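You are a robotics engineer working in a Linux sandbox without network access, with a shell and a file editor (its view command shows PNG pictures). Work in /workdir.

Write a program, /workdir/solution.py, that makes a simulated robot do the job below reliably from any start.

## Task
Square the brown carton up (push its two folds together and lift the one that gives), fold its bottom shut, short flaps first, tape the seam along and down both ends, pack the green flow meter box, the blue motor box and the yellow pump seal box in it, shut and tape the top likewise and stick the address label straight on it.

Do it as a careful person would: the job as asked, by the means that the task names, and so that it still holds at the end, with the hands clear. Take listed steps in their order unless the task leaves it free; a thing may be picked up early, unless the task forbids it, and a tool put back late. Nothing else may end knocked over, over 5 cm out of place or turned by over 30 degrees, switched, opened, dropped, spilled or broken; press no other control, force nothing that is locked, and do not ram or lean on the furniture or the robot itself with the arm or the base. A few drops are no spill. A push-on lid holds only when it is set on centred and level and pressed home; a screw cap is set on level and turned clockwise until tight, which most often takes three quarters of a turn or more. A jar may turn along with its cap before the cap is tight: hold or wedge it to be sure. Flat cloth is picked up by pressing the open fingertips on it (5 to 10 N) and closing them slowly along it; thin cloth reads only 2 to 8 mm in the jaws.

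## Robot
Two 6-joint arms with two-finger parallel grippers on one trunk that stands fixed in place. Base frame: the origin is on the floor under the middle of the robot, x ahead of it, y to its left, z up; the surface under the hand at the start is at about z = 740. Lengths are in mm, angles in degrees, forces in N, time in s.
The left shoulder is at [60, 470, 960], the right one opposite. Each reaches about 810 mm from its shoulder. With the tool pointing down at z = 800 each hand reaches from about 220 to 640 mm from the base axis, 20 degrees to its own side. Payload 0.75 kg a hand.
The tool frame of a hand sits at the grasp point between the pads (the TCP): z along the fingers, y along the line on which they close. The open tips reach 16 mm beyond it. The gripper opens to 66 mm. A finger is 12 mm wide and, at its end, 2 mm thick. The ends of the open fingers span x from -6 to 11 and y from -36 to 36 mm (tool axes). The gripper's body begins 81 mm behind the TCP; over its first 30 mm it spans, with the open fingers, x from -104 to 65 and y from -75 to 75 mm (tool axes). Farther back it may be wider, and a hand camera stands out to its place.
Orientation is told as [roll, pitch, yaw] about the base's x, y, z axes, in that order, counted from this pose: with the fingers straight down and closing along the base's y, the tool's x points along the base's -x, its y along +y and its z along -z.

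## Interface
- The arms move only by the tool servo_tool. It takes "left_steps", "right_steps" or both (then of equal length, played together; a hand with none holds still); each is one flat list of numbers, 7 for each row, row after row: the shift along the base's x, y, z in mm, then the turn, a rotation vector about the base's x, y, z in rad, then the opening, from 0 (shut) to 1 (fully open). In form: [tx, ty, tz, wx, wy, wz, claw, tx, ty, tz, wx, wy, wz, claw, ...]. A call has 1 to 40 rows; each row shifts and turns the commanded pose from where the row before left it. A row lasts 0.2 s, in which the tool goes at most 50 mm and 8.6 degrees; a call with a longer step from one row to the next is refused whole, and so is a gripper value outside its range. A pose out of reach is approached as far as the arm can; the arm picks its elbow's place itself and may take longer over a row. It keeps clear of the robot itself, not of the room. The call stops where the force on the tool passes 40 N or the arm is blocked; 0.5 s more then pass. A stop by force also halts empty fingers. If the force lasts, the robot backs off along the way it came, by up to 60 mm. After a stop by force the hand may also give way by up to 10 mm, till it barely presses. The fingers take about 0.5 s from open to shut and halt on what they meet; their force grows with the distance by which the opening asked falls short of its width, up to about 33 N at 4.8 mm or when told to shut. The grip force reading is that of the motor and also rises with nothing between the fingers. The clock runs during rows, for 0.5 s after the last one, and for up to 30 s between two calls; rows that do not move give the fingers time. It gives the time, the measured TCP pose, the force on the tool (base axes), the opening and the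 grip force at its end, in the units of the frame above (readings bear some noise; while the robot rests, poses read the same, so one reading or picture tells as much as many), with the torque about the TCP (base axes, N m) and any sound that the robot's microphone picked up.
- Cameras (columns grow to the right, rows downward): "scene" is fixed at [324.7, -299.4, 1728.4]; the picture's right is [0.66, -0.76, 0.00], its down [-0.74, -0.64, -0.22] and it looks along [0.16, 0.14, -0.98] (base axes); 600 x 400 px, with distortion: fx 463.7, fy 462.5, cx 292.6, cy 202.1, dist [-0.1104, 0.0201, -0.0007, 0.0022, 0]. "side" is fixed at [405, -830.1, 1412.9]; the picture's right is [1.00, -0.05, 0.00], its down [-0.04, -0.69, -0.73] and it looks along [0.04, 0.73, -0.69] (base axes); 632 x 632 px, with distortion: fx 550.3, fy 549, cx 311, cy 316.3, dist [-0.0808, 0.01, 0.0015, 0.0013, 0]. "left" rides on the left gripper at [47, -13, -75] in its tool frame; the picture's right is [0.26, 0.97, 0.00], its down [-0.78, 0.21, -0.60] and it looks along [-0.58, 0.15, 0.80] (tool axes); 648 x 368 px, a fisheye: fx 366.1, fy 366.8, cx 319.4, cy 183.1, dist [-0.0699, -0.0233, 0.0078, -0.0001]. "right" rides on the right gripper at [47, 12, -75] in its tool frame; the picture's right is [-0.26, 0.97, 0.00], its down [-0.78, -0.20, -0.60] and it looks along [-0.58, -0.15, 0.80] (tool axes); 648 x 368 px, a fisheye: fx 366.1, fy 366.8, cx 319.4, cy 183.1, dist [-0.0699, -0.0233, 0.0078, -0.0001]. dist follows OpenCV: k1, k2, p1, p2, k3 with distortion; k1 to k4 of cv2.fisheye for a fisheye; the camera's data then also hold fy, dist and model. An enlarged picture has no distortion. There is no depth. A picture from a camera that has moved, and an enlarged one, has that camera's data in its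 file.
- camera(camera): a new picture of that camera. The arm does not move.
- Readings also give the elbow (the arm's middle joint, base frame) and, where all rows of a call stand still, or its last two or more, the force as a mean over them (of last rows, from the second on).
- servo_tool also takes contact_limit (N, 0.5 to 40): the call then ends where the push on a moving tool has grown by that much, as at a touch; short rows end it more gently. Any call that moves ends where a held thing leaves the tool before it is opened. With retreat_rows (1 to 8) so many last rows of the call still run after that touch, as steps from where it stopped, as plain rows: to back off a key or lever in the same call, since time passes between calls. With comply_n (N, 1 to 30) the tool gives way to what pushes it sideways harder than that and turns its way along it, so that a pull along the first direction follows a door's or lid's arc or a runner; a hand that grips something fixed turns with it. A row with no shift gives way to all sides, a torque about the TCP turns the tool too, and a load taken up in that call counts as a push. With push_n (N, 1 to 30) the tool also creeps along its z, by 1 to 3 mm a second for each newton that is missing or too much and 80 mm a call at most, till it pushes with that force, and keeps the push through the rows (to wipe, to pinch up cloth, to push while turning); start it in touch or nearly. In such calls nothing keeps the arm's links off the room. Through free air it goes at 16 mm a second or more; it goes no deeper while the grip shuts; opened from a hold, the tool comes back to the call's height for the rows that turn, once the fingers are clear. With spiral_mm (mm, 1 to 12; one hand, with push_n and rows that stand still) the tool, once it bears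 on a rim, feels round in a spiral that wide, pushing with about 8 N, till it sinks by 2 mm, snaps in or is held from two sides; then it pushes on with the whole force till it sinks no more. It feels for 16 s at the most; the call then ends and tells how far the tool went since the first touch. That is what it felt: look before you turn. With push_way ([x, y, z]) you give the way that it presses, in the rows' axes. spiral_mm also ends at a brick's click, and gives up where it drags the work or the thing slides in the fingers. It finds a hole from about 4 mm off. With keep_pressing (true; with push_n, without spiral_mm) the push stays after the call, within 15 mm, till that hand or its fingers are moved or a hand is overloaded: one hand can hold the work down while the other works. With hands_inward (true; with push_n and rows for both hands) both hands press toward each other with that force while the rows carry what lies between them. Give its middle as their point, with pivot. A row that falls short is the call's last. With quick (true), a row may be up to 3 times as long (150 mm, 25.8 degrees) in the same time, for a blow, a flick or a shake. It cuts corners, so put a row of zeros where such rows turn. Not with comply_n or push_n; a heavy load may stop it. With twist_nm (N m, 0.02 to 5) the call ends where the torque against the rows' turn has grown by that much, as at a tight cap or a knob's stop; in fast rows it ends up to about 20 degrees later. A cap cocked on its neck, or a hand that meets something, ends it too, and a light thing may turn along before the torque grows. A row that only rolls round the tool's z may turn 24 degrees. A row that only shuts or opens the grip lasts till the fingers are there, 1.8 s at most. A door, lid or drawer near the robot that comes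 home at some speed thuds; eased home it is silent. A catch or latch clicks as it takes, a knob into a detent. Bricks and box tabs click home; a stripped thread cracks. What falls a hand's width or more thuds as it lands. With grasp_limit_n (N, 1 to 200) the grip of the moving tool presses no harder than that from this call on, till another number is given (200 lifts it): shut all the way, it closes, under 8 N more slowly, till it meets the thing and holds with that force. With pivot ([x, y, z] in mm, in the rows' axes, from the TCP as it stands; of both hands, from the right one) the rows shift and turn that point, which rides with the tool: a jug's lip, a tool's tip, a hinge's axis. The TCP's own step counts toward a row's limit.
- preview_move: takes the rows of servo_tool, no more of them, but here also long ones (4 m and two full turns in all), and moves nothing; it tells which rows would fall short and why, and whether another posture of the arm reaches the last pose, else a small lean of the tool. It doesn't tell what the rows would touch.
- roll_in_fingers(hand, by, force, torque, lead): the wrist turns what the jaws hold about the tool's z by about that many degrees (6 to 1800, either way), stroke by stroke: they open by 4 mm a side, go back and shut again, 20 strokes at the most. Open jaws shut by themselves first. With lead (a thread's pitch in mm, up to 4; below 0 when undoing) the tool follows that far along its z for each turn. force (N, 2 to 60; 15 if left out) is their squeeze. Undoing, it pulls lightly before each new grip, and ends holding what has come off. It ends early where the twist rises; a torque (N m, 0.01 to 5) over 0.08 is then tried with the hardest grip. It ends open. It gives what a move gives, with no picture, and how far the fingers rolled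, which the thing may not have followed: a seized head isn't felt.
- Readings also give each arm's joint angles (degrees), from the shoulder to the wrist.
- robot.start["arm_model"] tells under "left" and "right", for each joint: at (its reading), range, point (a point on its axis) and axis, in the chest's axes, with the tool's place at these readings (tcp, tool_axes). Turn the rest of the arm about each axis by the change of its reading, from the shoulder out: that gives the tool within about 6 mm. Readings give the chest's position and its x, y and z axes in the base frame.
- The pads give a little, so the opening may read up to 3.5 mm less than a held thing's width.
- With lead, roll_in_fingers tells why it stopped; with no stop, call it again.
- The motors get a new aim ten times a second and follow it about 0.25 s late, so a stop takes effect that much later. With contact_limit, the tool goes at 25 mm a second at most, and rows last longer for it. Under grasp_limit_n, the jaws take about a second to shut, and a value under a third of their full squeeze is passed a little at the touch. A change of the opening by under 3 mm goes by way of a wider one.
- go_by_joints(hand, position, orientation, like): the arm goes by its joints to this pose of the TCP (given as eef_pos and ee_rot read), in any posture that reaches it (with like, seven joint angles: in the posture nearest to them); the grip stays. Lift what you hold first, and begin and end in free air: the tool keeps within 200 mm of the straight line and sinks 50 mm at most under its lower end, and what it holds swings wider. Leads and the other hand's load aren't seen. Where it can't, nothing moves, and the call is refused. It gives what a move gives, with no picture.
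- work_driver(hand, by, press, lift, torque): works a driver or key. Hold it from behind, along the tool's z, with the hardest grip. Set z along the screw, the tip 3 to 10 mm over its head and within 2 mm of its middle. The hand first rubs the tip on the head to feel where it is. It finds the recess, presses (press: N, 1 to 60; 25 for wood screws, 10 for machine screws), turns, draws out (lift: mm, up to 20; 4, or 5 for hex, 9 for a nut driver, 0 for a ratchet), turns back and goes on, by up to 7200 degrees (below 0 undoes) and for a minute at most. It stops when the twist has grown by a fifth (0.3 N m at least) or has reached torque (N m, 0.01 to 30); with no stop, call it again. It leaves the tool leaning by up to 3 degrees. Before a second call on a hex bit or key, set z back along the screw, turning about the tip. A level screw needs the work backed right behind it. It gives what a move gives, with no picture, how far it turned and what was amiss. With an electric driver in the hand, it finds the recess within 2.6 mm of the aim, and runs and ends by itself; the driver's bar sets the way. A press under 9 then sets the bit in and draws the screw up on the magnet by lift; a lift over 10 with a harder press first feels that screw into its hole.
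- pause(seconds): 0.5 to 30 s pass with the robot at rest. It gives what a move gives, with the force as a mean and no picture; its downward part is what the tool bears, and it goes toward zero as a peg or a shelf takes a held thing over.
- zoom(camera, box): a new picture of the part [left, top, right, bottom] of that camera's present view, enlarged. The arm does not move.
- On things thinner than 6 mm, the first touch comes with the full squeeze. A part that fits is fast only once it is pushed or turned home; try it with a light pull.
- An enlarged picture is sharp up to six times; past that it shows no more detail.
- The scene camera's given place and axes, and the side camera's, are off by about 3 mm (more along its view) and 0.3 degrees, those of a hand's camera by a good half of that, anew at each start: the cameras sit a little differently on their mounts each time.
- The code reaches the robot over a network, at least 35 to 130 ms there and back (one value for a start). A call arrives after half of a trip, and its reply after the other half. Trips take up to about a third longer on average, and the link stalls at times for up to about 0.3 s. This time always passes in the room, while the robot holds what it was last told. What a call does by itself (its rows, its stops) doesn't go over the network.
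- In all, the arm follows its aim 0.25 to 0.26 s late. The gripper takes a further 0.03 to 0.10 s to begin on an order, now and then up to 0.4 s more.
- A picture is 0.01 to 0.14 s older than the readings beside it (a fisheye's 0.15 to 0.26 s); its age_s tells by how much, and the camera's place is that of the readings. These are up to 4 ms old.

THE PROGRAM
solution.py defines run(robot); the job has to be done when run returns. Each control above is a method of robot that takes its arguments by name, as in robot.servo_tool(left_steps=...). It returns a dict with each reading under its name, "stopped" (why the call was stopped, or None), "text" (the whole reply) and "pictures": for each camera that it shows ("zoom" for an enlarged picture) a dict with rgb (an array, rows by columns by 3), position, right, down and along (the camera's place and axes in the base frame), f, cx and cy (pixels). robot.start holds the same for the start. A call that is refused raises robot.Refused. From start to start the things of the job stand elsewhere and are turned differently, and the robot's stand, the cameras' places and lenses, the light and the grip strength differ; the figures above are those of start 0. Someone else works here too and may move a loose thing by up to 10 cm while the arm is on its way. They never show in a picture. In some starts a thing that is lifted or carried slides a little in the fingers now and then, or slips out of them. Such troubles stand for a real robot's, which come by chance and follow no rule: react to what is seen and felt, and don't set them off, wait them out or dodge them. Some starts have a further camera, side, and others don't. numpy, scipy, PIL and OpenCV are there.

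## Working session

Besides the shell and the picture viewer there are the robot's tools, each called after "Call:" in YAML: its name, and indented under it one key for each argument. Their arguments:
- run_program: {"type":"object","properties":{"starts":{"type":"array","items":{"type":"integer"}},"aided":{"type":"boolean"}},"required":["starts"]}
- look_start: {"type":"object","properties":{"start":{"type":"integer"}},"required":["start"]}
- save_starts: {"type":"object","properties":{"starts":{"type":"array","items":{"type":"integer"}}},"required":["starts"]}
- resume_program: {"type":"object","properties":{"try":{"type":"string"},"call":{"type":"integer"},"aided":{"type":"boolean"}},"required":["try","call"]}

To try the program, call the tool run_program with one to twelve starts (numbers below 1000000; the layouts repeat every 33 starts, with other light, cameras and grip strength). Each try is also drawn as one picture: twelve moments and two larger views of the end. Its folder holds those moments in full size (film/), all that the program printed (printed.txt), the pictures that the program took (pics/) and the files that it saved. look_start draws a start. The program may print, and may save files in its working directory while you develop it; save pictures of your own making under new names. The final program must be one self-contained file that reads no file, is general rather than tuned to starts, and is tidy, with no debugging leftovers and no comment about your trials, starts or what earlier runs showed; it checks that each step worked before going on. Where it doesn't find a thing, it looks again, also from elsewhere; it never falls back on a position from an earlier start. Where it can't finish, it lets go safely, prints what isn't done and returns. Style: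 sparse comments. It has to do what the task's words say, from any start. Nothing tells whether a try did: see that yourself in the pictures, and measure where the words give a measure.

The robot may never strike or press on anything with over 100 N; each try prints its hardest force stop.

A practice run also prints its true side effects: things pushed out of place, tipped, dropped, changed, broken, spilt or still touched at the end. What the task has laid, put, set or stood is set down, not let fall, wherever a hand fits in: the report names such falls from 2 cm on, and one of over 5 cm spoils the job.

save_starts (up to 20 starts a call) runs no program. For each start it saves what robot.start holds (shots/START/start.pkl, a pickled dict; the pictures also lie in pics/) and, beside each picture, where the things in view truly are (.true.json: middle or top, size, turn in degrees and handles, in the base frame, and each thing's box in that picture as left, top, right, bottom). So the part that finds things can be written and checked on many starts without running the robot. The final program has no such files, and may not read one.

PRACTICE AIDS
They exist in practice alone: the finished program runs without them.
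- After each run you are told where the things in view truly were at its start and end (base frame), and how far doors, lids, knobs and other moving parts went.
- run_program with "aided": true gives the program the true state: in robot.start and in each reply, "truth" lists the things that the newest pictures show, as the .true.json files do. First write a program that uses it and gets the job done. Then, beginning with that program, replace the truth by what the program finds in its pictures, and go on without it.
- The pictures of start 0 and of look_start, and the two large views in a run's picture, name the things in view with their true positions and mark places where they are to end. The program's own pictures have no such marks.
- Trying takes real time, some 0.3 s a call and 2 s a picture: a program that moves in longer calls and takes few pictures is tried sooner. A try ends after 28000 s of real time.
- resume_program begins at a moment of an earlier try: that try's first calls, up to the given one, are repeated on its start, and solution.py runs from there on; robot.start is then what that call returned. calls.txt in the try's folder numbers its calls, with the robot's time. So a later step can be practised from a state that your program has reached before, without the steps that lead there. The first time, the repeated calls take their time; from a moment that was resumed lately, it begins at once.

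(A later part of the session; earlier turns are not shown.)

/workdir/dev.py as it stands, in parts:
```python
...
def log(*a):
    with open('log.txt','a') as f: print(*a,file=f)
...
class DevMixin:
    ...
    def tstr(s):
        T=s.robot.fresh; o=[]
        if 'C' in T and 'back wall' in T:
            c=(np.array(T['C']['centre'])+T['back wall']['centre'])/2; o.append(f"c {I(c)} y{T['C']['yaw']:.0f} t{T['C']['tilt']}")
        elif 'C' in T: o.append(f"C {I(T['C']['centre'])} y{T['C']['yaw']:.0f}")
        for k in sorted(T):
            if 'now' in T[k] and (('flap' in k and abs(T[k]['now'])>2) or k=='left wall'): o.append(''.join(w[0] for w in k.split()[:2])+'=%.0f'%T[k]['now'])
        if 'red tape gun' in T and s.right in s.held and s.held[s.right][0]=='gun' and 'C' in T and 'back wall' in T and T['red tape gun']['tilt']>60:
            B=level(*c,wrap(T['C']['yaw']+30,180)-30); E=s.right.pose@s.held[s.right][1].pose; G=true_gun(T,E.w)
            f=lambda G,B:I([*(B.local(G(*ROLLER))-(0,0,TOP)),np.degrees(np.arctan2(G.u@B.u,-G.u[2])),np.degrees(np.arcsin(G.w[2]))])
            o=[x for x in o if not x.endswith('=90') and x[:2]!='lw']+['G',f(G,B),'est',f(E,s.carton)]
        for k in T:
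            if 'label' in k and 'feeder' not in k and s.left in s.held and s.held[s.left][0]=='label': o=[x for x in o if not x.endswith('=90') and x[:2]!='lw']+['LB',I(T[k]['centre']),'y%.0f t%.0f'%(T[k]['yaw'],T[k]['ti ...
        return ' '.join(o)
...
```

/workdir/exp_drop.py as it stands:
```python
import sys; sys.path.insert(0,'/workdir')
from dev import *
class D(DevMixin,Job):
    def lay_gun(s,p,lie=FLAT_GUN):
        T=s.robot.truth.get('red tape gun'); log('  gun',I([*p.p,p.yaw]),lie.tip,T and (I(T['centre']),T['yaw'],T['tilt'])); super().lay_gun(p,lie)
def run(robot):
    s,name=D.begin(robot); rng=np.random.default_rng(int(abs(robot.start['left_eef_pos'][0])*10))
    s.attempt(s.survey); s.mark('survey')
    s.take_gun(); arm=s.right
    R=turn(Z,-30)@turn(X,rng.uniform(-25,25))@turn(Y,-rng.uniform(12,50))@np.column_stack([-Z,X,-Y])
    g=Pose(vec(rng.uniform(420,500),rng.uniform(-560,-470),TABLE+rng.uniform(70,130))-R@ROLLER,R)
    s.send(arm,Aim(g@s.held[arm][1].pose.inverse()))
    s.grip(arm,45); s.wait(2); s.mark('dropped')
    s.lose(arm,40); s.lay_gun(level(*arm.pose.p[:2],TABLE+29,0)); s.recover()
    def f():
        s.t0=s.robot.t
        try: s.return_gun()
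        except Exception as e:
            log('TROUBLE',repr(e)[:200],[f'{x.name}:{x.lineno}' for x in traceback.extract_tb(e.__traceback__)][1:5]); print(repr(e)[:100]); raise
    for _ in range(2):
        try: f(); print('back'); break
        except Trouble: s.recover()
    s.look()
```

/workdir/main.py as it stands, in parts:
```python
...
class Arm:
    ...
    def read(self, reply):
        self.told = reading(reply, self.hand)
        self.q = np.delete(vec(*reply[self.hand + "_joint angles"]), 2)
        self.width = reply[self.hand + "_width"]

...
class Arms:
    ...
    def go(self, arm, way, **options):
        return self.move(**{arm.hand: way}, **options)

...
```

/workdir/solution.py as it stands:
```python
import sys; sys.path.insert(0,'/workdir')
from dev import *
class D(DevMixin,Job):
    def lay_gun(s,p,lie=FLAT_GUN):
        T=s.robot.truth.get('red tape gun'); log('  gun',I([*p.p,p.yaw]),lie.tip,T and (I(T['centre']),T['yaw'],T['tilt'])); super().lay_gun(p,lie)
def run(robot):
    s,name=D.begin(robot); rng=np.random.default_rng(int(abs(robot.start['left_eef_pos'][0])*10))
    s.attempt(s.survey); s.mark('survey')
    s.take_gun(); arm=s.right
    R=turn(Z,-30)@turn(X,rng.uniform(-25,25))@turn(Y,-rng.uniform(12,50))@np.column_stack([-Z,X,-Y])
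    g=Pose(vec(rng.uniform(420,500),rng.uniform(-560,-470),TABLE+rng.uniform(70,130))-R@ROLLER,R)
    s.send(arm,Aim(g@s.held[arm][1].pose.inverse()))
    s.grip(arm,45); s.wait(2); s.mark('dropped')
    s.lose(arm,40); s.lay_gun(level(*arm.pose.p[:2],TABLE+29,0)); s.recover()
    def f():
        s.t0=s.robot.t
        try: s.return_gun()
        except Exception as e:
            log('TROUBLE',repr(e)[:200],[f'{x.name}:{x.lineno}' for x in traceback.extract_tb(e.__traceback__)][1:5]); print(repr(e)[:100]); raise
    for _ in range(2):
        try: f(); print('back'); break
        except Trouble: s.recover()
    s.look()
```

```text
truly, at the end (base frame, mm): brown carton middle [480.0, -195.0, 742.0], turned -57.0 degrees; green flow meter box middle [349.0, 56.0, 759.0], turned -45.0 degrees; brown carton inside top [443.0, -219.0, 823.0], turned -57.0 degrees; blue motor box middle [308.0, -64.0, 760.0], turned 152.0 degrees; yellow pump seal box middle [331.0, 191.0, 754.0], turned 12.0 degrees; address label middle [537.0, 99.0, 815.0], turned -66.0 degrees; red tape gun middle [428.0, -461.0, 973.0], turned -52.0 degrees; brown carton back bottom flap middle [491.0, -379.0, 751.0], turned to 0.0 degrees (shut 90.0, open 0.0); brown carton right bottom flap middle [508.0, -398.0, 745.0], turned to -0.0 degrees (shut 90.0, open 0.0); brown carton back wall middle [567.0, -329.0, 751.0], turned to 178.0 degrees (shut 90.0, open 0.0); brown carton front bottom flap middle [404.0, -245.0, 742.0], turned to 0.0 degrees (shut 90.0, open 0.0); brown carton left bottom flap middle [393.0, -222.0, 748.0], turned to 0.0 degrees (shut 90.0, open 0.0); brown carton left wall middle [466.0, -174.0, 748.0], turned to 2.0 degrees (shut 90.0, open 0.0); brown carton back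 top flap middle [644.0, -279.0, 751.0], turned to 0.0 degrees (shut 90.0, open 0.0); brown carton front top flap middle [557.0, -145.0, 742.0], turned to 0.0 degrees (shut 90.0, open 0.0); torn diaphragm middle [370.0, 860.0, 748.0], turned -90.0 degrees
truly, parts that move: brown carton left bottom flap turns from 90 (shut) to 0 (open) degrees: 0 at the start, 0 to 0 on the way, 0 at the end; brown carton front bottom flap turns from 90 (shut) to 0 (open) degrees: 0 at the start, 0 to 0 on the way, 0 at the end; brown carton left wall turns from 90 (shut) to 0 (open) degrees: 2 at the start, 2 to 2 on the way, 2 at the end; brown carton left top flap turns from 90 (shut) to 0 (open) degrees: 0 at the start, 0 to 0 on the way, 0 at the end; brown carton back bottom flap turns from 90 (shut) to 0 (open) degrees: 0 at the start, 0 to 0 on the way, 0 at the end; brown carton front top flap turns from 90 (shut) to 0 (open) degrees: 0 at the start, 0 to 0 on the way, 0 at the end; brown carton back wall turns from 90 (shut) to 0 (open) degrees: 178 at the start, 178 to 178 on the way, 178 at the end; brown carton right bottom flap turns from 90 (shut) to 0 (open) degrees: -0 at the start, -0 to -0 on the way, -0 at the end
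Traceback (most recent call last):
  File "solution.py", line 12, in run
    s.send(arm,Aim(g@s.held[arm][1].pose.inverse()))
    ~~~~~~^^^^^^^^^^^^^^^^^^^^^^^^^^^^^^^^^^^^^^^^^^
  File "/workdir/main.py", line 858, in send
    self.travel(**{arm.hand: aim}, without=without, **options)
    ~~~~~~~~~~~^^^^^^^^^^^^^^^^^^^^^^^^^^^^^^^^^^^^^^^^^^^^^^^
  File "/workdir/main.py", line 855, in travel
    self.sweep(routes, **options)
    ~~~~~~~~~~^^^^^^^^^^^^^^^^^^^
  File "/workdir/main.py", line 412, in sweep
    self.play({arm: track + track[-1:] * (n - len(track)) for arm, track in tracks.items()})
    ~~~~~~~~~^^^^^^^^^^^^^^^^^^^^^^^^^^^^^^^^^^^^^^^^^^^^^^^^^^^^^^^^^^^^^^^^^^^^^^^^^^^^^^^
  File "/workdir/dev.py", line 52, in play
    log(f"#{s.robot.n} {s.robot.t:.0f}s {st.f_code.co_name}:{st.f_lineno}",*[f"{a.hand[0].upper()} {I(goal[a].p)} e {I(a.pose.p-goal[a].p)} r{norm(between(goal[a].R,a.pose.R)):.0f} w{a.width:.0f} f{norm(vec(*s.robot.last[a.hand+'_force'])):.0f}"+(f" F {I(tracks[a][-1][2])}" if norm(tracks[a][-1][2]) else '')+' |' for a in tracks],s.tstr(),'STOP '+s.robot.last['stopped'][:150] if s.robot.last['stopped'] else '',*re.findall('heard.*',s.robot.last['text']))
                                                                                                                                                                                                                                                                                                                                            ~~~~~~^^
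  File "/workdir/dev.py", line 41, in tstr
    o=[x for x in o if not x.endswith('=90') and x[:2]!='lw']+['G',f(G,B),'est',f(E,s.carton)]
                                                                                ~^^^^^^^^^^^^
  File "/workdir/dev.py", line 40, in <lambda>
    f=lambda G,B:I([*(B.local(G(*ROLLER))-(0,0,TOP)),np.degrees(np.arctan2(G.u@B.u,-G.u[2])),np.degrees(np.arcsin(G.w[2]))])
                      ^^^^^^^
AttributeError: 'NoneType' object has no attribute 'local'

start 13: the program crashed; ended at 85 s after 59 calls; force stops 0; side effects: pk gun is still touched; picture: runs/085_start13/film.png
truly, at the start (base frame, mm): brown carton middle [440.0, -105.0, 742.0], turned -63.0 degrees; green flow meter box middle [478.0, 271.0, 759.0], turned 38.0 degrees; brown carton inside top [401.0, -125.0, 823.0], turned -63.0 degrees; blue motor box middle [335.0, 105.0, 760.0], turned 118.0 degrees; yellow pump seal box middle [474.0, 127.0, 754.0], turned -67.0 degrees; address label middle [599.0, 174.0, 815.0], turned -78.0 degrees; brown carton left bottom flap middle [351.0, -122.0, 748.0], turned to 0.0 degrees (shut 90.0, open 0.0); brown carton front bottom flap middle [359.0, -146.0, 742.0], turned to 0.0 degrees (shut 90.0, open 0.0); brown carton left wall middle [429.0, -82.0, 748.0], turned to 2.0 degrees (shut 90.0, open 0.0); brown carton left top flap middle [506.0, -42.0, 748.0], turned to 0.0 degrees (shut 90.0, open 0.0); brown carton front top flap middle [521.0, -63.0, 742.0], turned to 0.0 degrees (shut 90.0, open 0.0); brown carton back bottom flap middle [432.0, -289.0, 751.0], turned to 0.0 degrees (shut 90.0, open 0.0); brown carton back wall middle [513.0, -247.0, 751.0], turned to 178.0 degrees (shut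 90.0, open 0.0); brown carton right bottom flap middle [447.0, -309.0, 745.0], turned to -0.0 degrees (shut 90.0, open 0.0); brown carton right wall middle [525.0, -269.0, 745.0], turned to 2.0 degrees (shut 90.0, open 0.0); brown carton back top flap middle [595.0, -205.0, 751.0], turned to 0.0 degrees (shut 90.0, open 0.0)
truly, at the end (base frame, mm): brown carton middle [440.0, -105.0, 742.0], turned -63.0 degrees; green flow meter box middle [478.0, 271.0, 759.0], turned 38.0 degrees; brown carton inside top [401.0, -125.0, 823.0], turned -63.0 degrees; blue motor box middle [335.0, 105.0, 760.0], turned 118.0 degrees; yellow pump seal box middle [474.0, 127.0, 754.0], turned -67.0 degrees; address label middle [599.0, 174.0, 815.0], turned -78.0 degrees; red tape gun middle [486.0, -427.0, 980.0], turned -70.0 degrees; brown carton right bottom flap middle [447.0, -309.0, 745.0], turned to -0.0 degrees (shut 90.0, open 0.0); brown carton back bottom flap middle [432.0, -289.0, 751.0], turned to 0.0 degrees (shut 90.0, open 0.0); brown carton back wall middle [513.0, -247.0, 751.0], turned to 178.0 degrees (shut 90.0, open 0.0); brown carton back top flap middle [595.0, -205.0, 751.0], turned to 0.0 degrees (shut 90.0, open 0.0); brown carton front bottom flap middle [359.0, -146.0, 742.0], turned to 0.0 degrees (shut 90.0, open 0.0); brown carton left bottom flap middle [351.0, -122.0, 748.0], turned to 0.0 degrees (shut 90.0, open 0.0); brown carton left wall middle [429.0, -82.0, 748.0], turned to 2.0 degrees (shut 90.0, open 0.0); brown carton front top flap middle [521.0, -63.0, 742.0], turned to 0.0 degrees (shut 90.0, open 0.0); brown carton left top flap middle [506.0, -42.0, 748.0], turned to 0.0 degrees (shut 90.0, open 0.0)
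truly, parts that move: brown carton left bottom flap turns from 90 (shut) to 0 (open) degrees: 0 at the start, 0 to 0 on the way, 0 at the end; brown carton front bottom flap turns from 90 (shut) to 0 (open) degrees: 0 at the start, 0 to 0 on the way, 0 at the end; brown carton left wall turns from 90 (shut) to 0 (open) degrees: 2 at the start, 2 to 2 on the way, 2 at the end; brown carton left top flap turns from 90 (shut) to 0 (open) degrees: 0 at the start, 0 to 0 on the way, 0 at the end; brown carton front top flap turns from 90 (shut) to 0 (open) degrees: 0 at the start, 0 to 0 on the way, 0 at the end; brown carton back bottom flap turns from 90 (shut) to 0 (open) degrees: 0 at the start, 0 to 0 on the way, 0 at the end; brown carton back wall turns from 90 (shut) to 0 (open) degrees: 178 at the start, 178 to 178 on the way, 178 at the end; brown carton right bottom flap turns from 90 (shut) to 0 (open) degrees: -0 at the start, -0 to -0 on the way, -0 at the end
Traceback (most recent call last):
  File "solution.py", line 12, in run
    s.send(arm,Aim(g@s.held[arm][1].pose.inverse()))
    ~~~~~~^^^^^^^^^^^^^^^^^^^^^^^^^^^^^^^^^^^^^^^^^^
  File "/workdir/main.py", line 858, in send
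    self.travel(**{arm.hand: aim}, without=without, **options)
    ~~~~~~~~~~~^^^^^^^^^^^^^^^^^^^^^^^^^^^^^^^^^^^^^^^^^^^^^^^
  File "/workdir/main.py", line 855, in travel
    self.sweep(routes, **options)
    ~~~~~~~~~~^^^^^^^^^^^^^^^^^^^
  File "/workdir/main.py", line 412, in sweep
    self.play({arm: track + track[-1:] * (n - len(track)) for arm, track in tracks.items()})
    ~~~~~~~~~^^^^^^^^^^^^^^^^^^^^^^^^^^^^^^^^^^^^^^^^^^^^^^^^^^^^^^^^^^^^^^^^^^^^^^^^^^^^^^^
  File "/workdir/dev.py", line 52, in play
    log(f"#{s.robot.n} {s.robot.t:.0f}s {st.f_code.co_name}:{st.f_lineno}",*[f"{a.hand[0].upper()} {I(goal[a].p)} e {I(a.pose.p-goal[a].p)} r{norm(between(goal[a].R,a.pose.R)):.0f} w{a.width:.0f} f{norm(vec(*s.robot.last[a.hand+'_force'])):.0f}"+(f" F {I(tracks[a][-1][2])}" if norm(tracks[a][-1][2]) else '')+' |' for a in tracks],s.tstr(),'STOP '+s.robot.last['stopped'][:150] if s.robot.last['stopped'] else '',*re.findall('heard.*',s.robot.last['text']))
                                                                                                                                                                                                                                                                                                                                            ~~~~~~^^
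  File "/workdir/dev.py", line 41, in tstr
    o=[x for x in o if not x.endswith('=90') and x[:2]!='lw']+['G',f(G,B),'est',f(E,s.carton)]
                                                                                ~^^^^^^^^^^^^
  File "/workdir/dev.py", line 40, in <lambda>
    f=lambda G,B:I([*(B.local(G(*ROLLER))-(0,0,TOP)),np.degrees(np.arctan2(G.u@B.u,-G.u[2])),np.degrees(np.arcsin(G.w[2]))])
                      ^^^^^^^
AttributeError: 'NoneType' object has no attribute 'local'
```

```bash
cd /workdir; sed -i "s/if 'red tape gun' in T and s.right in s.held and/if s.carton and 'red tape gun' in T and s.right in s.held and/" dev.py
./py - <<'EOF'
s=open('exp_drop.py').read()
s=s.replace("def run(robot):","def run(robot):\n    try: go(robot)\n    except Exception as e: log(traceback.format_exc()); print(repr(e)[:100])\ndef go(robot):")
open('exp_drop.py','w').write(s)
EOF
grep -n "def run" -A3 exp_drop.py; cp exp_drop.py solution.py
```

```text
6:def run(robot):
7-    try: go(robot)
8-    except Exception as e: log(traceback.format_exc()); print(repr(e)[:100])
9-def go(robot):
```

Call:
run_program:
  starts: [0,2,3,5,6,9]
  aided: true

```text
start 0: the program ran to its end; ended at 146 s after 103 calls; force stops 0; side effects: none; picture: runs/086_start0/film.png
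truly, at the start (base frame, mm): brown carton middle [444.0, -203.0, 742.0], turned -72.0 degrees; green flow meter box middle [384.0, -13.0, 759.0], turned 19.0 degrees; brown carton inside top [402.0, -216.0, 823.0], turned -72.0 degrees; blue motor box middle [574.0, -26.0, 760.0], turned -4.0 degrees; yellow pump seal box middle [324.0, 103.0, 754.0], turned 104.0 degrees; address label middle [533.0, 118.0, 815.0], turned -97.0 degrees; label feeder middle [566.0, 113.0, 777.0], turned -97.0 degrees; brown carton left bottom flap middle [353.0, -205.0, 748.0], turned to 0.0 degrees (shut 90.0, open 0.0); brown carton front bottom flap middle [357.0, -230.0, 742.0], turned to 0.0 degrees (shut 90.0, open 0.0); brown carton left wall middle [437.0, -179.0, 748.0], turned to 2.0 degrees (shut 90.0, open 0.0); brown carton left top flap middle [520.0, -152.0, 748.0], turned to 0.0 degrees (shut 90.0, open 0.0); brown carton back bottom flap middle [406.0, -383.0, 751.0], turned to 0.0 degrees (shut 90.0, open 0.0); brown carton front top flap middle [531.0, -175.0, 742.0], turned to 0.0 degrees (shut 90.0, open 0.0); brown carton back wall middle [493.0, -355.0, 751.0], turned to 178.0 degrees (shut 90.0, open 0.0); brown carton right bottom flap middle [417.0, -405.0, 745.0], turned to -0.0 degrees (shut 90.0, open 0.0); brown carton right wall middle [500.0, -379.0, 745.0], turned to 2.0 degrees (shut 90.0, open 0.0)
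truly, at the end (base frame, mm): brown carton middle [445.0, -199.0, 742.0], turned -72.0 degrees; green flow meter box middle [384.0, -13.0, 759.0], turned 19.0 degrees; brown carton inside top [402.0, -213.0, 823.0], turned -72.0 degrees; blue motor box middle [574.0, -26.0, 760.0], turned -4.0 degrees; yellow pump seal box middle [324.0, 103.0, 754.0], turned 104.0 degrees; address label middle [533.0, 118.0, 815.0], turned -97.0 degrees; red tape gun middle [475.0, -633.0, 769.0], turned 36.0 degrees; brown carton right bottom flap middle [419.0, -402.0, 745.0], turned to -0.0 degrees (shut 90.0, open 0.0); brown carton back bottom flap middle [407.0, -380.0, 751.0], turned to 0.4 degrees (shut 90.0, open 0.0); torn diaphragm middle [370.0, 860.0, 748.0], turned -90.0 degrees; brown carton right wall middle [502.0, -375.0, 745.0], turned to 2.0 degrees (shut 90.0, open 0.0); brown carton back wall middle [494.0, -351.0, 751.0], turned to 178.0 degrees (shut 90.0, open 0.0)
truly, parts that move: brown carton left bottom flap turns from 90 (shut) to 0 (open) degrees: 0 at the start, 0 to 0.4 on the way, 0.2 at the end; brown carton front bottom flap turns from 90 (shut) to 0 (open) degrees: 0 at the start, 0 to 0.2 on the way, 0.2 at the end; brown carton left wall turns from 90 (shut) to 0 (open) degrees: 2 at the start, 2 to 2 on the way, 2 at the end; brown carton left top flap turns from 90 (shut) to 0 (open) degrees: 0 at the start, 0 to 0 on the way, 0 at the end; brown carton back bottom flap turns from 90 (shut) to 0 (open) degrees: 0 at the start, 0 to 0.6 on the way, 0.4 at the end; brown carton front top flap turns from 90 (shut) to 0 (open) degrees: 0 at the start, 0 to 0.1 on the way, 0.1 at the end; brown carton back wall turns from 90 (shut) to 0 (open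) degrees: 178 at the start, 178 to 178 on the way, 178 at the end; brown carton right bottom flap turns from 90 (shut) to 0 (open) degrees: -0 at the start, -0.2 to -0 on the way, -0 at the end
back

start 2: the program ran to its end; ended at 189 s after 110 calls; force stops 0; side effects: none; picture: runs/086_start2/film.png
truly, at the start (base frame, mm): brown carton middle [437.0, -243.0, 742.0], turned -11.0 degrees; green flow meter box middle [439.0, 201.0, 759.0], turned -140.0 degrees; brown carton inside top [429.0, -287.0, 823.0], turned -11.0 degrees; blue motor box middle [463.0, -39.0, 760.0], turned 143.0 degrees; yellow pump seal box middle [316.0, -53.0, 754.0], turned -109.0 degrees; address label middle [568.0, 113.0, 815.0], turned -72.0 degrees; brown carton left wall middle [413.0, -239.0, 748.0], turned to 2.0 degrees (shut 90.0, open 0.0); brown carton left bottom flap middle [396.0, -324.0, 748.0], turned to 0.0 degrees (shut 90.0, open 0.0); brown carton front bottom flap middle [420.0, -333.0, 742.0], turned to 0.0 degrees (shut 90.0, open 0.0); brown carton left top flap middle [430.0, -153.0, 748.0], turned to 0.0 degrees (shut 90.0, open 0.0); brown carton front top flap middle [455.0, -154.0, 742.0], turned to 0.0 degrees (shut 90.0, open 0.0); label feeder middle [599.0, 123.0, 777.0], turned -72.0 degrees; brown carton back wall middle [594.0, -274.0, 751.0], turned to 178.0 degrees (shut 90.0, open 0.0); brown carton back bottom flap middle [576.0, -364.0, 751.0], turned to 0.0 degrees (shut 90.0, open 0.0); brown carton back top flap middle [612.0, -185.0, 751.0], turned to 0.0 degrees (shut 90.0, open 0.0)
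truly, at the end (base frame, mm): brown carton middle [437.0, -243.0, 742.0], turned -11.0 degrees; green flow meter box middle [439.0, 201.0, 759.0], turned -140.0 degrees; brown carton inside top [429.0, -287.0, 823.0], turned -11.0 degrees; blue motor box middle [463.0, -39.0, 760.0], turned 143.0 degrees; yellow pump seal box middle [316.0, -53.0, 754.0], turned -109.0 degrees; address label middle [568.0, 113.0, 815.0], turned -72.0 degrees; brown carton left bottom flap middle [396.0, -324.0, 748.0], turned to 0.0 degrees (shut 90.0, open 0.0); brown carton front bottom flap middle [420.0, -333.0, 742.0], turned to 0.0 degrees (shut 90.0, open 0.0)
truly, parts that move: brown carton left wall turns from 90 (shut) to 0 (open) degrees: 2 at the start, 2 to 2 on the way, 2 at the end; brown carton left bottom flap turns from 90 (shut) to 0 (open) degrees: 0 at the start, 0 to 0 on the way, 0 at the end; brown carton front bottom flap turns from 90 (shut) to 0 (open) degrees: 0 at the start, 0 to 0 on the way, 0 at the end; brown carton left top flap turns from 90 (shut) to 0 (open) degrees: 0 at the start, 0 to 0 on the way, 0 at the end; brown carton front top flap turns from 90 (shut) to 0 (open) degrees: 0 at the start, 0 to 0 on the way, 0 at the end; brown carton back wall turns from 90 (shut) to 0 (open) degrees: 178 at the start, 178 to 178 on the way, 178 at the end; brown carton back bottom flap turns from 90 (shut) to 0 (open) degrees: 0 at the start, 0 to 0 on the way, 0 at the end; brown carton back top flap turns from 90 (shut) to 0 (open) degrees: 0 at the start, 0 to 0 on the way, 0 at the end
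Trouble('the right hand does not reach the tape gun')
Trouble('the right hand does not reach the tape gun')

start 3: the program ran to its end; ended at 140 s after 98 calls; force stops 0; side effects: none; picture: runs/086_start3/film.png
truly, at the start (base frame, mm): brown carton middle [455.0, -151.0, 742.0], turned -90.0 degrees; green flow meter box middle [321.0, 191.0, 759.0], turned 165.0 degrees; brown carton inside top [410.0, -151.0, 823.0], turned -90.0 degrees; blue motor box middle [414.0, 177.0, 760.0], turned 81.0 degrees; yellow pump seal box middle [555.0, 5.0, 754.0], turned -178.0 degrees; address label middle [518.0, 160.0, 815.0], turned -90.0 degrees; brown carton back wall middle [455.0, -311.0, 751.0], turned to 178.0 degrees (shut 90.0, open 0.0); brown carton back top flap middle [546.0, -311.0, 751.0], turned to 0.0 degrees (shut 90.0, open 0.0); brown carton back bottom flap middle [363.0, -311.0, 751.0], turned to 0.0 degrees (shut 90.0, open 0.0); brown carton right bottom flap middle [367.0, -336.0, 745.0], turned to -0.0 degrees (shut 90.0, open 0.0); brown carton left wall middle [455.0, -126.0, 748.0], turned to 2.0 degrees (shut 90.0, open 0.0); brown carton front top flap middle [546.0, -151.0, 742.0], turned to 0.0 degrees (shut 90.0, open 0.0); brown carton front bottom flap middle [363.0, -151.0, 742.0], turned to 0.0 degrees (shut 90.0, open 0.0); brown carton left top flap middle [542.0, -126.0, 748.0], turned to 0.0 degrees (shut 90.0, open 0.0); brown carton left bottom flap middle [367.0, -126.0, 748.0], turned to 0.0 degrees (shut 90.0, open 0.0); label feeder middle [551.0, 160.0, 777.0], turned -90.0 degrees
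truly, at the end (base frame, mm): brown carton middle [455.0, -151.0, 745.0], turned -90.0 degrees; green flow meter box middle [321.0, 191.0, 759.0], turned 165.0 degrees; brown carton inside top [410.0, -154.0, 827.0], turned -90.0 degrees; blue motor box middle [414.0, 177.0, 760.0], turned 81.0 degrees; yellow pump seal box middle [555.0, 5.0, 754.0], turned -178.0 degrees; address label middle [518.0, 160.0, 815.0], turned -90.0 degrees; red tape gun middle [576.0, -445.0, 769.0], turned -153.0 degrees; brown carton right bottom flap middle [368.0, -336.0, 742.0], turned to 0.0 degrees (shut 90.0, open 0.0); brown carton back bottom flap middle [364.0, -311.0, 749.0], turned to 0.1 degrees (shut 90.0, open 0.0); brown carton right wall middle [455.0, -336.0, 742.0], turned to 2.0 degrees (shut 90.0, open 0.0); brown carton back wall middle [455.0, -311.0, 749.0], turned to 178.0 degrees (shut 90.0, open 0.0)
truly, parts that move: brown carton back wall turns from 90 (shut) to 0 (open) degrees: 178 at the start, 178 to 178 on the way, 178 at the end; brown carton back top flap turns from 90 (shut) to 0 (open) degrees: 0 at the start, 0 to 0.4 on the way, 0.4 at the end; brown carton back bottom flap turns from 90 (shut) to 0 (open) degrees: 0 at the start, 0 to 0.1 on the way, 0.1 at the end; brown carton right bottom flap turns from 90 (shut) to 0 (open) degrees: -0 at the start, -0 to -0 on the way, 0 at the end; brown carton left wall turns from 90 (shut) to 0 (open) degrees: 2 at the start, 2 to 2 on the way, 2 at the end; brown carton front top flap turns from 90 (shut) to 0 (open) degrees: 0 at the start, 0 to 0 on the way, 0 at the end; brown carton front bottom flap turns from 90 (shut) to 0 (open) degrees: 0 at the start, 0 to 0 on the way, 0 at the end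; brown carton left top flap turns from 90 (shut) to 0 (open) degrees: 0 at the start, 0 to 0 on the way, 0 at the end
Trouble('the right hand does not reach the tape gun')
Trouble('the right hand does not reach the tape gun')

start 5: the program ran to its end; ended at 93 s after 64 calls; force stops 0; side effects: none; picture: runs/086_start5/film.png
truly, at the start (base frame, mm): brown carton middle [380.0, -180.0, 742.0], turned -90.0 degrees; green flow meter box middle [337.0, 102.0, 759.0], turned -162.0 degrees; brown carton inside top [335.0, -180.0, 823.0], turned -90.0 degrees; blue motor box middle [365.0, 189.0, 760.0], turned -115.0 degrees; yellow pump seal box middle [535.0, -29.0, 754.0], turned -147.0 degrees; address label middle [468.0, 110.0, 815.0], turned -90.0 degrees; brown carton back wall middle [380.0, -340.0, 751.0], turned to 178.0 degrees (shut 90.0, open 0.0); brown carton back top flap middle [471.0, -340.0, 751.0], turned to 0.0 degrees (shut 90.0, open 0.0); brown carton back bottom flap middle [289.0, -340.0, 751.0], turned to 0.0 degrees (shut 90.0, open 0.0); label feeder middle [501.0, 110.0, 777.0], turned -90.0 degrees; brown carton left wall middle [380.0, -155.0, 748.0], turned to 2.0 degrees (shut 90.0, open 0.0); brown carton front top flap middle [471.0, -180.0, 742.0], turned to 0.0 degrees (shut 90.0, open 0.0); brown carton left top flap middle [467.0, -155.0, 748.0], turned to 0.0 degrees (shut 90.0, open 0.0); brown carton front bottom flap middle [289.0, -180.0, 742.0], turned to 0.0 degrees (shut 90.0, open 0.0); brown carton left bottom flap middle [293.0, -155.0, 748.0], turned to 0.0 degrees (shut 90.0, open 0.0); red tape gun middle [399.0, -616.0, 769.0], turned 10.0 degrees
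truly, at the end (base frame, mm): brown carton middle [380.0, -180.0, 742.0], turned -90.0 degrees; green flow meter box middle [337.0, 102.0, 759.0], turned -162.0 degrees; brown carton inside top [335.0, -180.0, 823.0], turned -90.0 degrees; blue motor box middle [365.0, 189.0, 760.0], turned -115.0 degrees; yellow pump seal box middle [535.0, -29.0, 754.0], turned -147.0 degrees; address label middle [468.0, 110.0, 815.0], turned -90.0 degrees; red tape gun middle [327.0, -649.0, 772.0], turned -24.0 degrees; brown carton right wall middle [380.0, -365.0, 745.0], turned to 2.0 degrees (shut 90.0, open 0.0); brown carton right top flap middle [467.0, -365.0, 745.0], turned to -0.0 degrees (shut 90.0, open 0.0); brown carton back wall middle [380.0, -340.0, 751.0], turned to 178.0 degrees (shut 90.0, open 0.0); brown carton back top flap middle [471.0, -340.0, 751.0], turned to 0.0 degrees (shut 90.0, open 0.0); brown carton back bottom flap middle [289.0, -340.0, 751.0], turned to 0.0 degrees (shut 90.0, open 0.0); brown carton front top flap middle [471.0, -180.0, 742.0], turned to 0.0 degrees (shut 90.0, open 0.0); brown carton front bottom flap middle [289.0, -180.0, 742.0], turned to 0.0 degrees (shut 90.0, open 0.0); brown carton left wall middle [380.0, -155.0, 748.0], turned to 2.0 degrees (shut 90.0, open 0.0); brown carton left top flap middle [467.0, -155.0, 748.0], turned to 0.0 degrees (shut 90.0, open 0.0)
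truly, parts that move: brown carton back wall turns from 90 (shut) to 0 (open) degrees: 178 at the start, 178 to 178 on the way, 178 at the end; brown carton back top flap turns from 90 (shut) to 0 (open) degrees: 0 at the start, 0 to 0 on the way, 0 at the end; brown carton back bottom flap turns from 90 (shut) to 0 (open) degrees: 0 at the start, 0 to 0 on the way, 0 at the end; brown carton left wall turns from 90 (shut) to 0 (open) degrees: 2 at the start, 2 to 2 on the way, 2 at the end; brown carton front top flap turns from 90 (shut) to 0 (open) degrees: 0 at the start, 0 to 0 on the way, 0 at the end; brown carton left top flap turns from 90 (shut) to 0 (open) degrees: 0 at the start, 0 to 0 on the way, 0 at the end; brown carton front bottom flap turns from 90 (shut) to 0 (open) degrees: 0 at the start, 0 to 0 on the way, 0 at the end; brown carton left bottom flap turns from 90 (shut) to 0 (open) degrees: 0 at the start, 0 to 0 on the way, 0 at the end
Slipped('a thing slipped out of the fingers')

start 6: the program ran to its end; ended at 101 s after 73 calls; force stops 0; side effects: none; picture: runs/086_start6/film.png
truly, at the start (base frame, mm): brown carton middle [480.0, -130.0, 742.0], turned -90.0 degrees; green flow meter box middle [340.0, 173.0, 759.0], turned 74.0 degrees; brown carton inside top [435.0, -130.0, 823.0], turned -90.0 degrees; blue motor box middle [580.0, 19.0, 760.0], turned 104.0 degrees; yellow pump seal box middle [415.0, 55.0, 754.0], turned 104.0 degrees; address label middle [568.0, 160.0, 815.0], turned -90.0 degrees; brown carton back bottom flap middle [389.0, -290.0, 751.0], turned to 0.0 degrees (shut 90.0, open 0.0); brown carton right bottom flap middle [393.0, -315.0, 745.0], turned to -0.0 degrees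 (shut 90.0, open 0.0); brown carton front bottom flap middle [389.0, -130.0, 742.0], turned to 0.0 degrees (shut 90.0, open 0.0); brown carton left bottom flap middle [393.0, -105.0, 748.0], turned to 0.0 degrees (shut 90.0, open 0.0); brown carton back wall middle [480.0, -290.0, 751.0], turned to 178.0 degrees (shut 90.0, open 0.0); brown carton right wall middle [480.0, -315.0, 745.0], turned to 2.0 degrees (shut 90.0, open 0.0); brown carton left wall middle [480.0, -105.0, 748.0], turned to 2.0 degrees (shut 90.0, open 0.0); brown carton back top flap middle [571.0, -290.0, 751.0], turned to 0.0 degrees (shut 90.0, open 0.0); label feeder middle [601.0, 160.0, 777.0], turned -90.0 degrees; brown carton right top flap middle [568.0, -315.0, 745.0], turned to -0.0 degrees (shut 90.0, open 0.0)
truly, at the end (base frame, mm): brown carton middle [482.0, -127.0, 745.0], turned -90.0 degrees; green flow meter box middle [340.0, 173.0, 759.0], turned 74.0 degrees; brown carton inside top [438.0, -130.0, 827.0], turned -90.0 degrees; blue motor box middle [580.0, 19.0, 760.0], turned 104.0 degrees; yellow pump seal box middle [415.0, 55.0, 754.0], turned 104.0 degrees; address label middle [568.0, 160.0, 815.0], turned -90.0 degrees; red tape gun middle [369.0, -406.0, 774.0], turned 158.0 degrees; brown carton back bottom flap middle [390.0, -286.0, 749.0], turned to 0.4 degrees (shut 90.0, open 0.0); brown carton right wall middle [481.0, -312.0, 742.0], turned to 2.0 degrees (shut 90.0, open 0.0)
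truly, parts that move: brown carton back bottom flap turns from 90 (shut) to 0 (open) degrees: 0 at the start, 0 to 0.4 on the way, 0.4 at the end; brown carton right bottom flap turns from 90 (shut) to 0 (open) degrees: -0 at the start, -0 to -0 on the way, -0 at the end; brown carton front bottom flap turns from 90 (shut) to 0 (open) degrees: 0 at the start, 0 to 0 on the way, 0 at the end; brown carton left bottom flap turns from 90 (shut) to 0 (open) degrees: 0 at the start, 0 to 0 on the way, 0 at the end; brown carton back wall turns from 90 (shut) to 0 (open) degrees: 178 at the start, 178 to 178 on the way, 178 at the end; brown carton right wall turns from 90 (shut) to 0 (open) degrees: 2 at the start, 2 to 2 on the way, 2 at the end; brown carton left wall turns from 90 (shut) to 0 (open) degrees: 2 at the start, 2 to 2 on the way, 2 at the end; brown carton back top flap turns from 90 (shut) to 0 (open) degrees: 0 at the start, 0 to 0.1 on the way, 0.1 at the end
Trouble('the right hand does not reach the tape gun')
Trouble('the right hand does not reach the tape gun')

start 9: the program ran to its end; ended at 103 s after 73 calls; force stops 0; side effects: none; picture: runs/086_start9/film.png
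truly, at the start (base frame, mm): brown carton middle [480.0, -195.0, 742.0], turned -57.0 degrees; green flow meter box middle [349.0, 56.0, 759.0], turned -45.0 degrees; brown carton inside top [443.0, -219.0, 823.0], turned -57.0 degrees; blue motor box middle [308.0, -64.0, 760.0], turned 152.0 degrees; yellow pump seal box middle [331.0, 191.0, 754.0], turned 12.0 degrees; address label middle [537.0, 99.0, 815.0], turned -66.0 degrees; brown carton left bottom flap middle [393.0, -222.0, 748.0], turned to 0.0 degrees (shut 90.0, open 0.0); brown carton front bottom flap middle [404.0, -245.0, 742.0], turned to 0.0 degrees (shut 90.0, open 0.0); brown carton left wall middle [466.0, -174.0, 748.0], turned to 2.0 degrees (shut 90.0, open 0.0); brown carton left top flap middle [540.0, -126.0, 748.0], turned to 0.0 degrees (shut 90.0, open 0.0); brown carton back bottom flap middle [491.0, -379.0, 751.0], turned to 0.0 degrees (shut 90.0, open 0.0); brown carton front top flap middle [557.0, -145.0, 742.0], turned to 0.0 degrees (shut 90.0, open 0.0); brown carton back wall middle [567.0, -329.0, 751.0], turned to 178.0 degrees (shut 90.0, open 0.0); brown carton right bottom flap middle [508.0, -398.0, 745.0], turned to -0.0 degrees (shut 90.0, open 0.0); label feeder middle [567.0, 113.0, 777.0], turned -66.0 degrees; brown carton back top flap middle [644.0, -279.0, 751.0], turned to 0.0 degrees (shut 90.0, open 0.0)
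truly, at the end (base frame, mm): brown carton middle [481.0, -195.0, 745.0], turned -57.0 degrees; green flow meter box middle [349.0, 56.0, 759.0], turned -45.0 degrees; brown carton inside top [445.0, -222.0, 827.0], turned -57.0 degrees; blue motor box middle [308.0, -64.0, 760.0], turned 152.0 degrees; yellow pump seal box middle [331.0, 191.0, 754.0], turned 12.0 degrees; address label middle [537.0, 99.0, 815.0], turned -66.0 degrees; brown carton back bottom flap middle [491.0, -379.0, 749.0], turned to 0.1 degrees (shut 90.0, open 0.0); brown carton right bottom flap middle [508.0, -398.0, 742.0], turned to 0.2 degrees (shut 90.0, open 0.0); torn diaphragm middle [370.0, 860.0, 748.0], turned -90.0 degrees; red tape gun middle [617.0, -429.0, 776.0], turned -118.0 degrees
truly, parts that move: brown carton left bottom flap turns from 90 (shut) to 0 (open) degrees: 0 at the start, -0.1 to 0 on the way, -0.1 at the end; brown carton front bottom flap turns from 90 (shut) to 0 (open) degrees: 0 at the start, 0 to 0.4 on the way, 0.4 at the end; brown carton left wall turns from 90 (shut) to 0 (open) degrees: 2 at the start, 2 to 2 on the way, 2 at the end; brown carton left top flap turns from 90 (shut) to 0 (open) degrees: 0 at the start, 0 to 0 on the way, 0 at the end; brown carton back bottom flap turns from 90 (shut) to 0 (open) degrees: 0 at the start, 0 to 0.1 on the way, 0.1 at the end; brown carton front top flap turns from 90 (shut) to 0 (open) degrees: 0 at the start, 0 to 0 on the way, 0 at the end; brown carton back wall turns from 90 (shut) to 0 (open) degrees: 178 at the start, 178 to 178 on the way, 178 at the end; brown carton right bottom flap turns from 90 (shut) to 0 (open) degrees: -0 at the start, -0 to 0.2 on the way, 0.2 at the end
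Trouble('the right hand does not reach the tape gun')
Trouble('the right hand does not reach the tape gun')
```

```bash
cd /workdir; for k in 0 2 3 5 6 9; do echo "== $k"; sed -n '/MARK dropped/,$p' runs/086_start$k/log.txt | grep -E "  gun|TROUBLE|lead_gun" | cut -c1-110 | head -20; done; tail -5 runs/086_start5/log.txt | cut -c1-200; ./py - <<'EOF'
import cv2,glob,numpy as np
ims=[]
for k in (0,2,3,5,6,9):
    f=sorted(glob.glob(f'runs/086_start{k}/film/*'))
    print(len(f),f[-1])
EOF
```

```text
== 0
  gun 388 -508 769 0 0 ('433 -566 901', -48.0, 90)
  gun 388 -526 769 -46 -60 ('386 -526 786', -46.0, 90)
#82 113s lead_gun:1826 R 331 -466 820 e -2 -2 -3 r1 w66 f5 | c 470 -278 746 y-73 t0 lw=2 
#83 114s lead_gun:1827 R 337 -472 802 e 1 0 0 r0 w66 f6 | c 470 -278 746 y-73 t0 lw=2 
#84 116s lead_gun:1828 R 348 -485 766 e -1 2 0 r0 w66 f7 | c 470 -278 746 y-73 t0 lw=2 
#85 117s lead_gun:1829 R 348 -485 766 e 1 1 -0 r0 w34 f3 | c 470 -278 746 y-73 t0 lw=2 
#86 119s lead_gun:1830 R 360 -473 779 e -1 0 -1 r1 w34 f8 | c 470 -278 746 y-73 t0 lw=2 
#87 120s lead_gun:1831 R 360 -473 779 e 1 1 -0 r1 w66 f1 | c 470 -276 747 y-72 t2 lw=2 
#88 122s lead_gun:1832 R 362 -436 856 e 1 -1 2 r0 w66 f6 | c 470 -276 747 y-72 t2 lw=2 
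  gun 402 -514 780 -46 -60 ('421 -504 775', -36.0, 3)
  gun 426 -503 769 -36 0 ('421 -504 775', -36.0, 3)
#92 129s lead_gun:1826 R 331 -455 831 e -0 -1 -3 r1 w66 f4 | c 470 -276 747 y-72 t2 lw=2 
#93 130s lead_gun:1827 R 332 -456 811 e -0 0 1 r0 w66 f5 | c 470 -276 747 y-72 t2 lw=2 
#94 131s lead_gun:1828 R 335 -458 771 e -1 -1 -0 r0 w66 f5 | c 470 -276 747 y-72 t2 lw=2 
#95 132s lead_gun:1829 R 335 -458 771 e -2 -2 -1 r0 w22 f4 | c 470 -276 748 y-72 t2 lw=2 
#96 137s lead_gun:1830 R 409 -693 773 e 2 -1 0 r1 w22 f8 | c 470 -275 746 y-72 t0 
#97 138s lead_gun:1831 R 409 -693 773 e 3 -2 0 r1 w66 f2 | c 470 -275 746 y-72 t0 
#98 140s lead_gun:1832 R 405 -696 863 e 1 -1 1 r1 w66 f5 | c 470 -275 746 y-72 t0 
  gun 479 -619 769 37 0 ('475 -633 769', 36.0, 0)
  gun 481 -631 769 37 0 ('475 -633 769', 36.0, 0)
== 2
  gun 479 -443 769 0 0 ('691 -508 767', -119.0, 176)
  gun 695 -506 769 -118 80 ('691 -508 767', -119.0, 176)
TROUBLE Trouble('the right hand does not reach the tape gun') ['return_gun:2030', 'tip_gun:1850', 'slide_gun:1
  gun 697 -510 769 -118 80 ('691 -508 767', -119.0, 176)
TROUBLE Trouble('the right hand does not reach the tape gun') ['return_gun:2030', 'tip_gun:1850', 'slide_gun:1
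== 3
  gun 463 -416 769 0 0 ('576 -445 769', -153.0, 173)
  gun 578 -449 769 -154 80 ('576 -445 769', -153.0, 173)
TROUBLE Trouble('the right hand does not reach the tape gun') ['return_gun:2030', 'tip_gun:1850', 'slide_gun:1
  gun 578 -449 769 -154 80 ('576 -445 769', -153.0, 173)
TROUBLE Trouble('the right hand does not reach the tape gun') ['return_gun:2030', 'tip_gun:1850', 'slide_gun:1
== 5
== 6
  gun 431 -495 769 0 0 ('369 -406 774', 158.0, 11)
  gun 367 -410 769 157 0 ('369 -406 774', 158.0, 11)
TROUBLE Trouble('the right hand does not reach the tape gun') ['return_gun:2032', 'slide_gun:1836', 'lead_gun:
  gun 367 -411 769 157 0 ('369 -406 774', 158.0, 11)
TROUBLE Trouble('the right hand does not reach the tape gun') ['return_gun:2032', 'slide_gun:1836', 'lead_gun:
== 9
  gun 408 -428 769 0 0 ('617 -429 776', -118.0, 8)
  gun 627 -428 769 -120 0 ('617 -429 776', -118.0, 8)
TROUBLE Trouble('the right hand does not reach the tape gun') ['return_gun:2032', 'slide_gun:1836', 'lead_gun:
  gun 627 -428 769 -120 0 ('617 -429 776', -118.0, 8)
TROUBLE Trouble('the right hand does not reach the tape gun') ['return_gun:2032', 'slide_gun:1836', 'lead_gun:
            ~~~~~~~~~~~~^^^^^^^^^^^^
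  File "/workdir/main.py", line 347, in play
    raise Slipped("a thing slipped out of the fingers")
main.Slipped: a thing slipped out of the fingers

12 runs/086_start0/film/11_146s.png
12 runs/086_start2/film/11_189s.png
12 runs/086_start3/film/11_140s.png
12 runs/086_start5/film/11_93s.png
12 runs/086_start6/film/11_101s.png
12 runs/086_start9/film/11_103s.png
```

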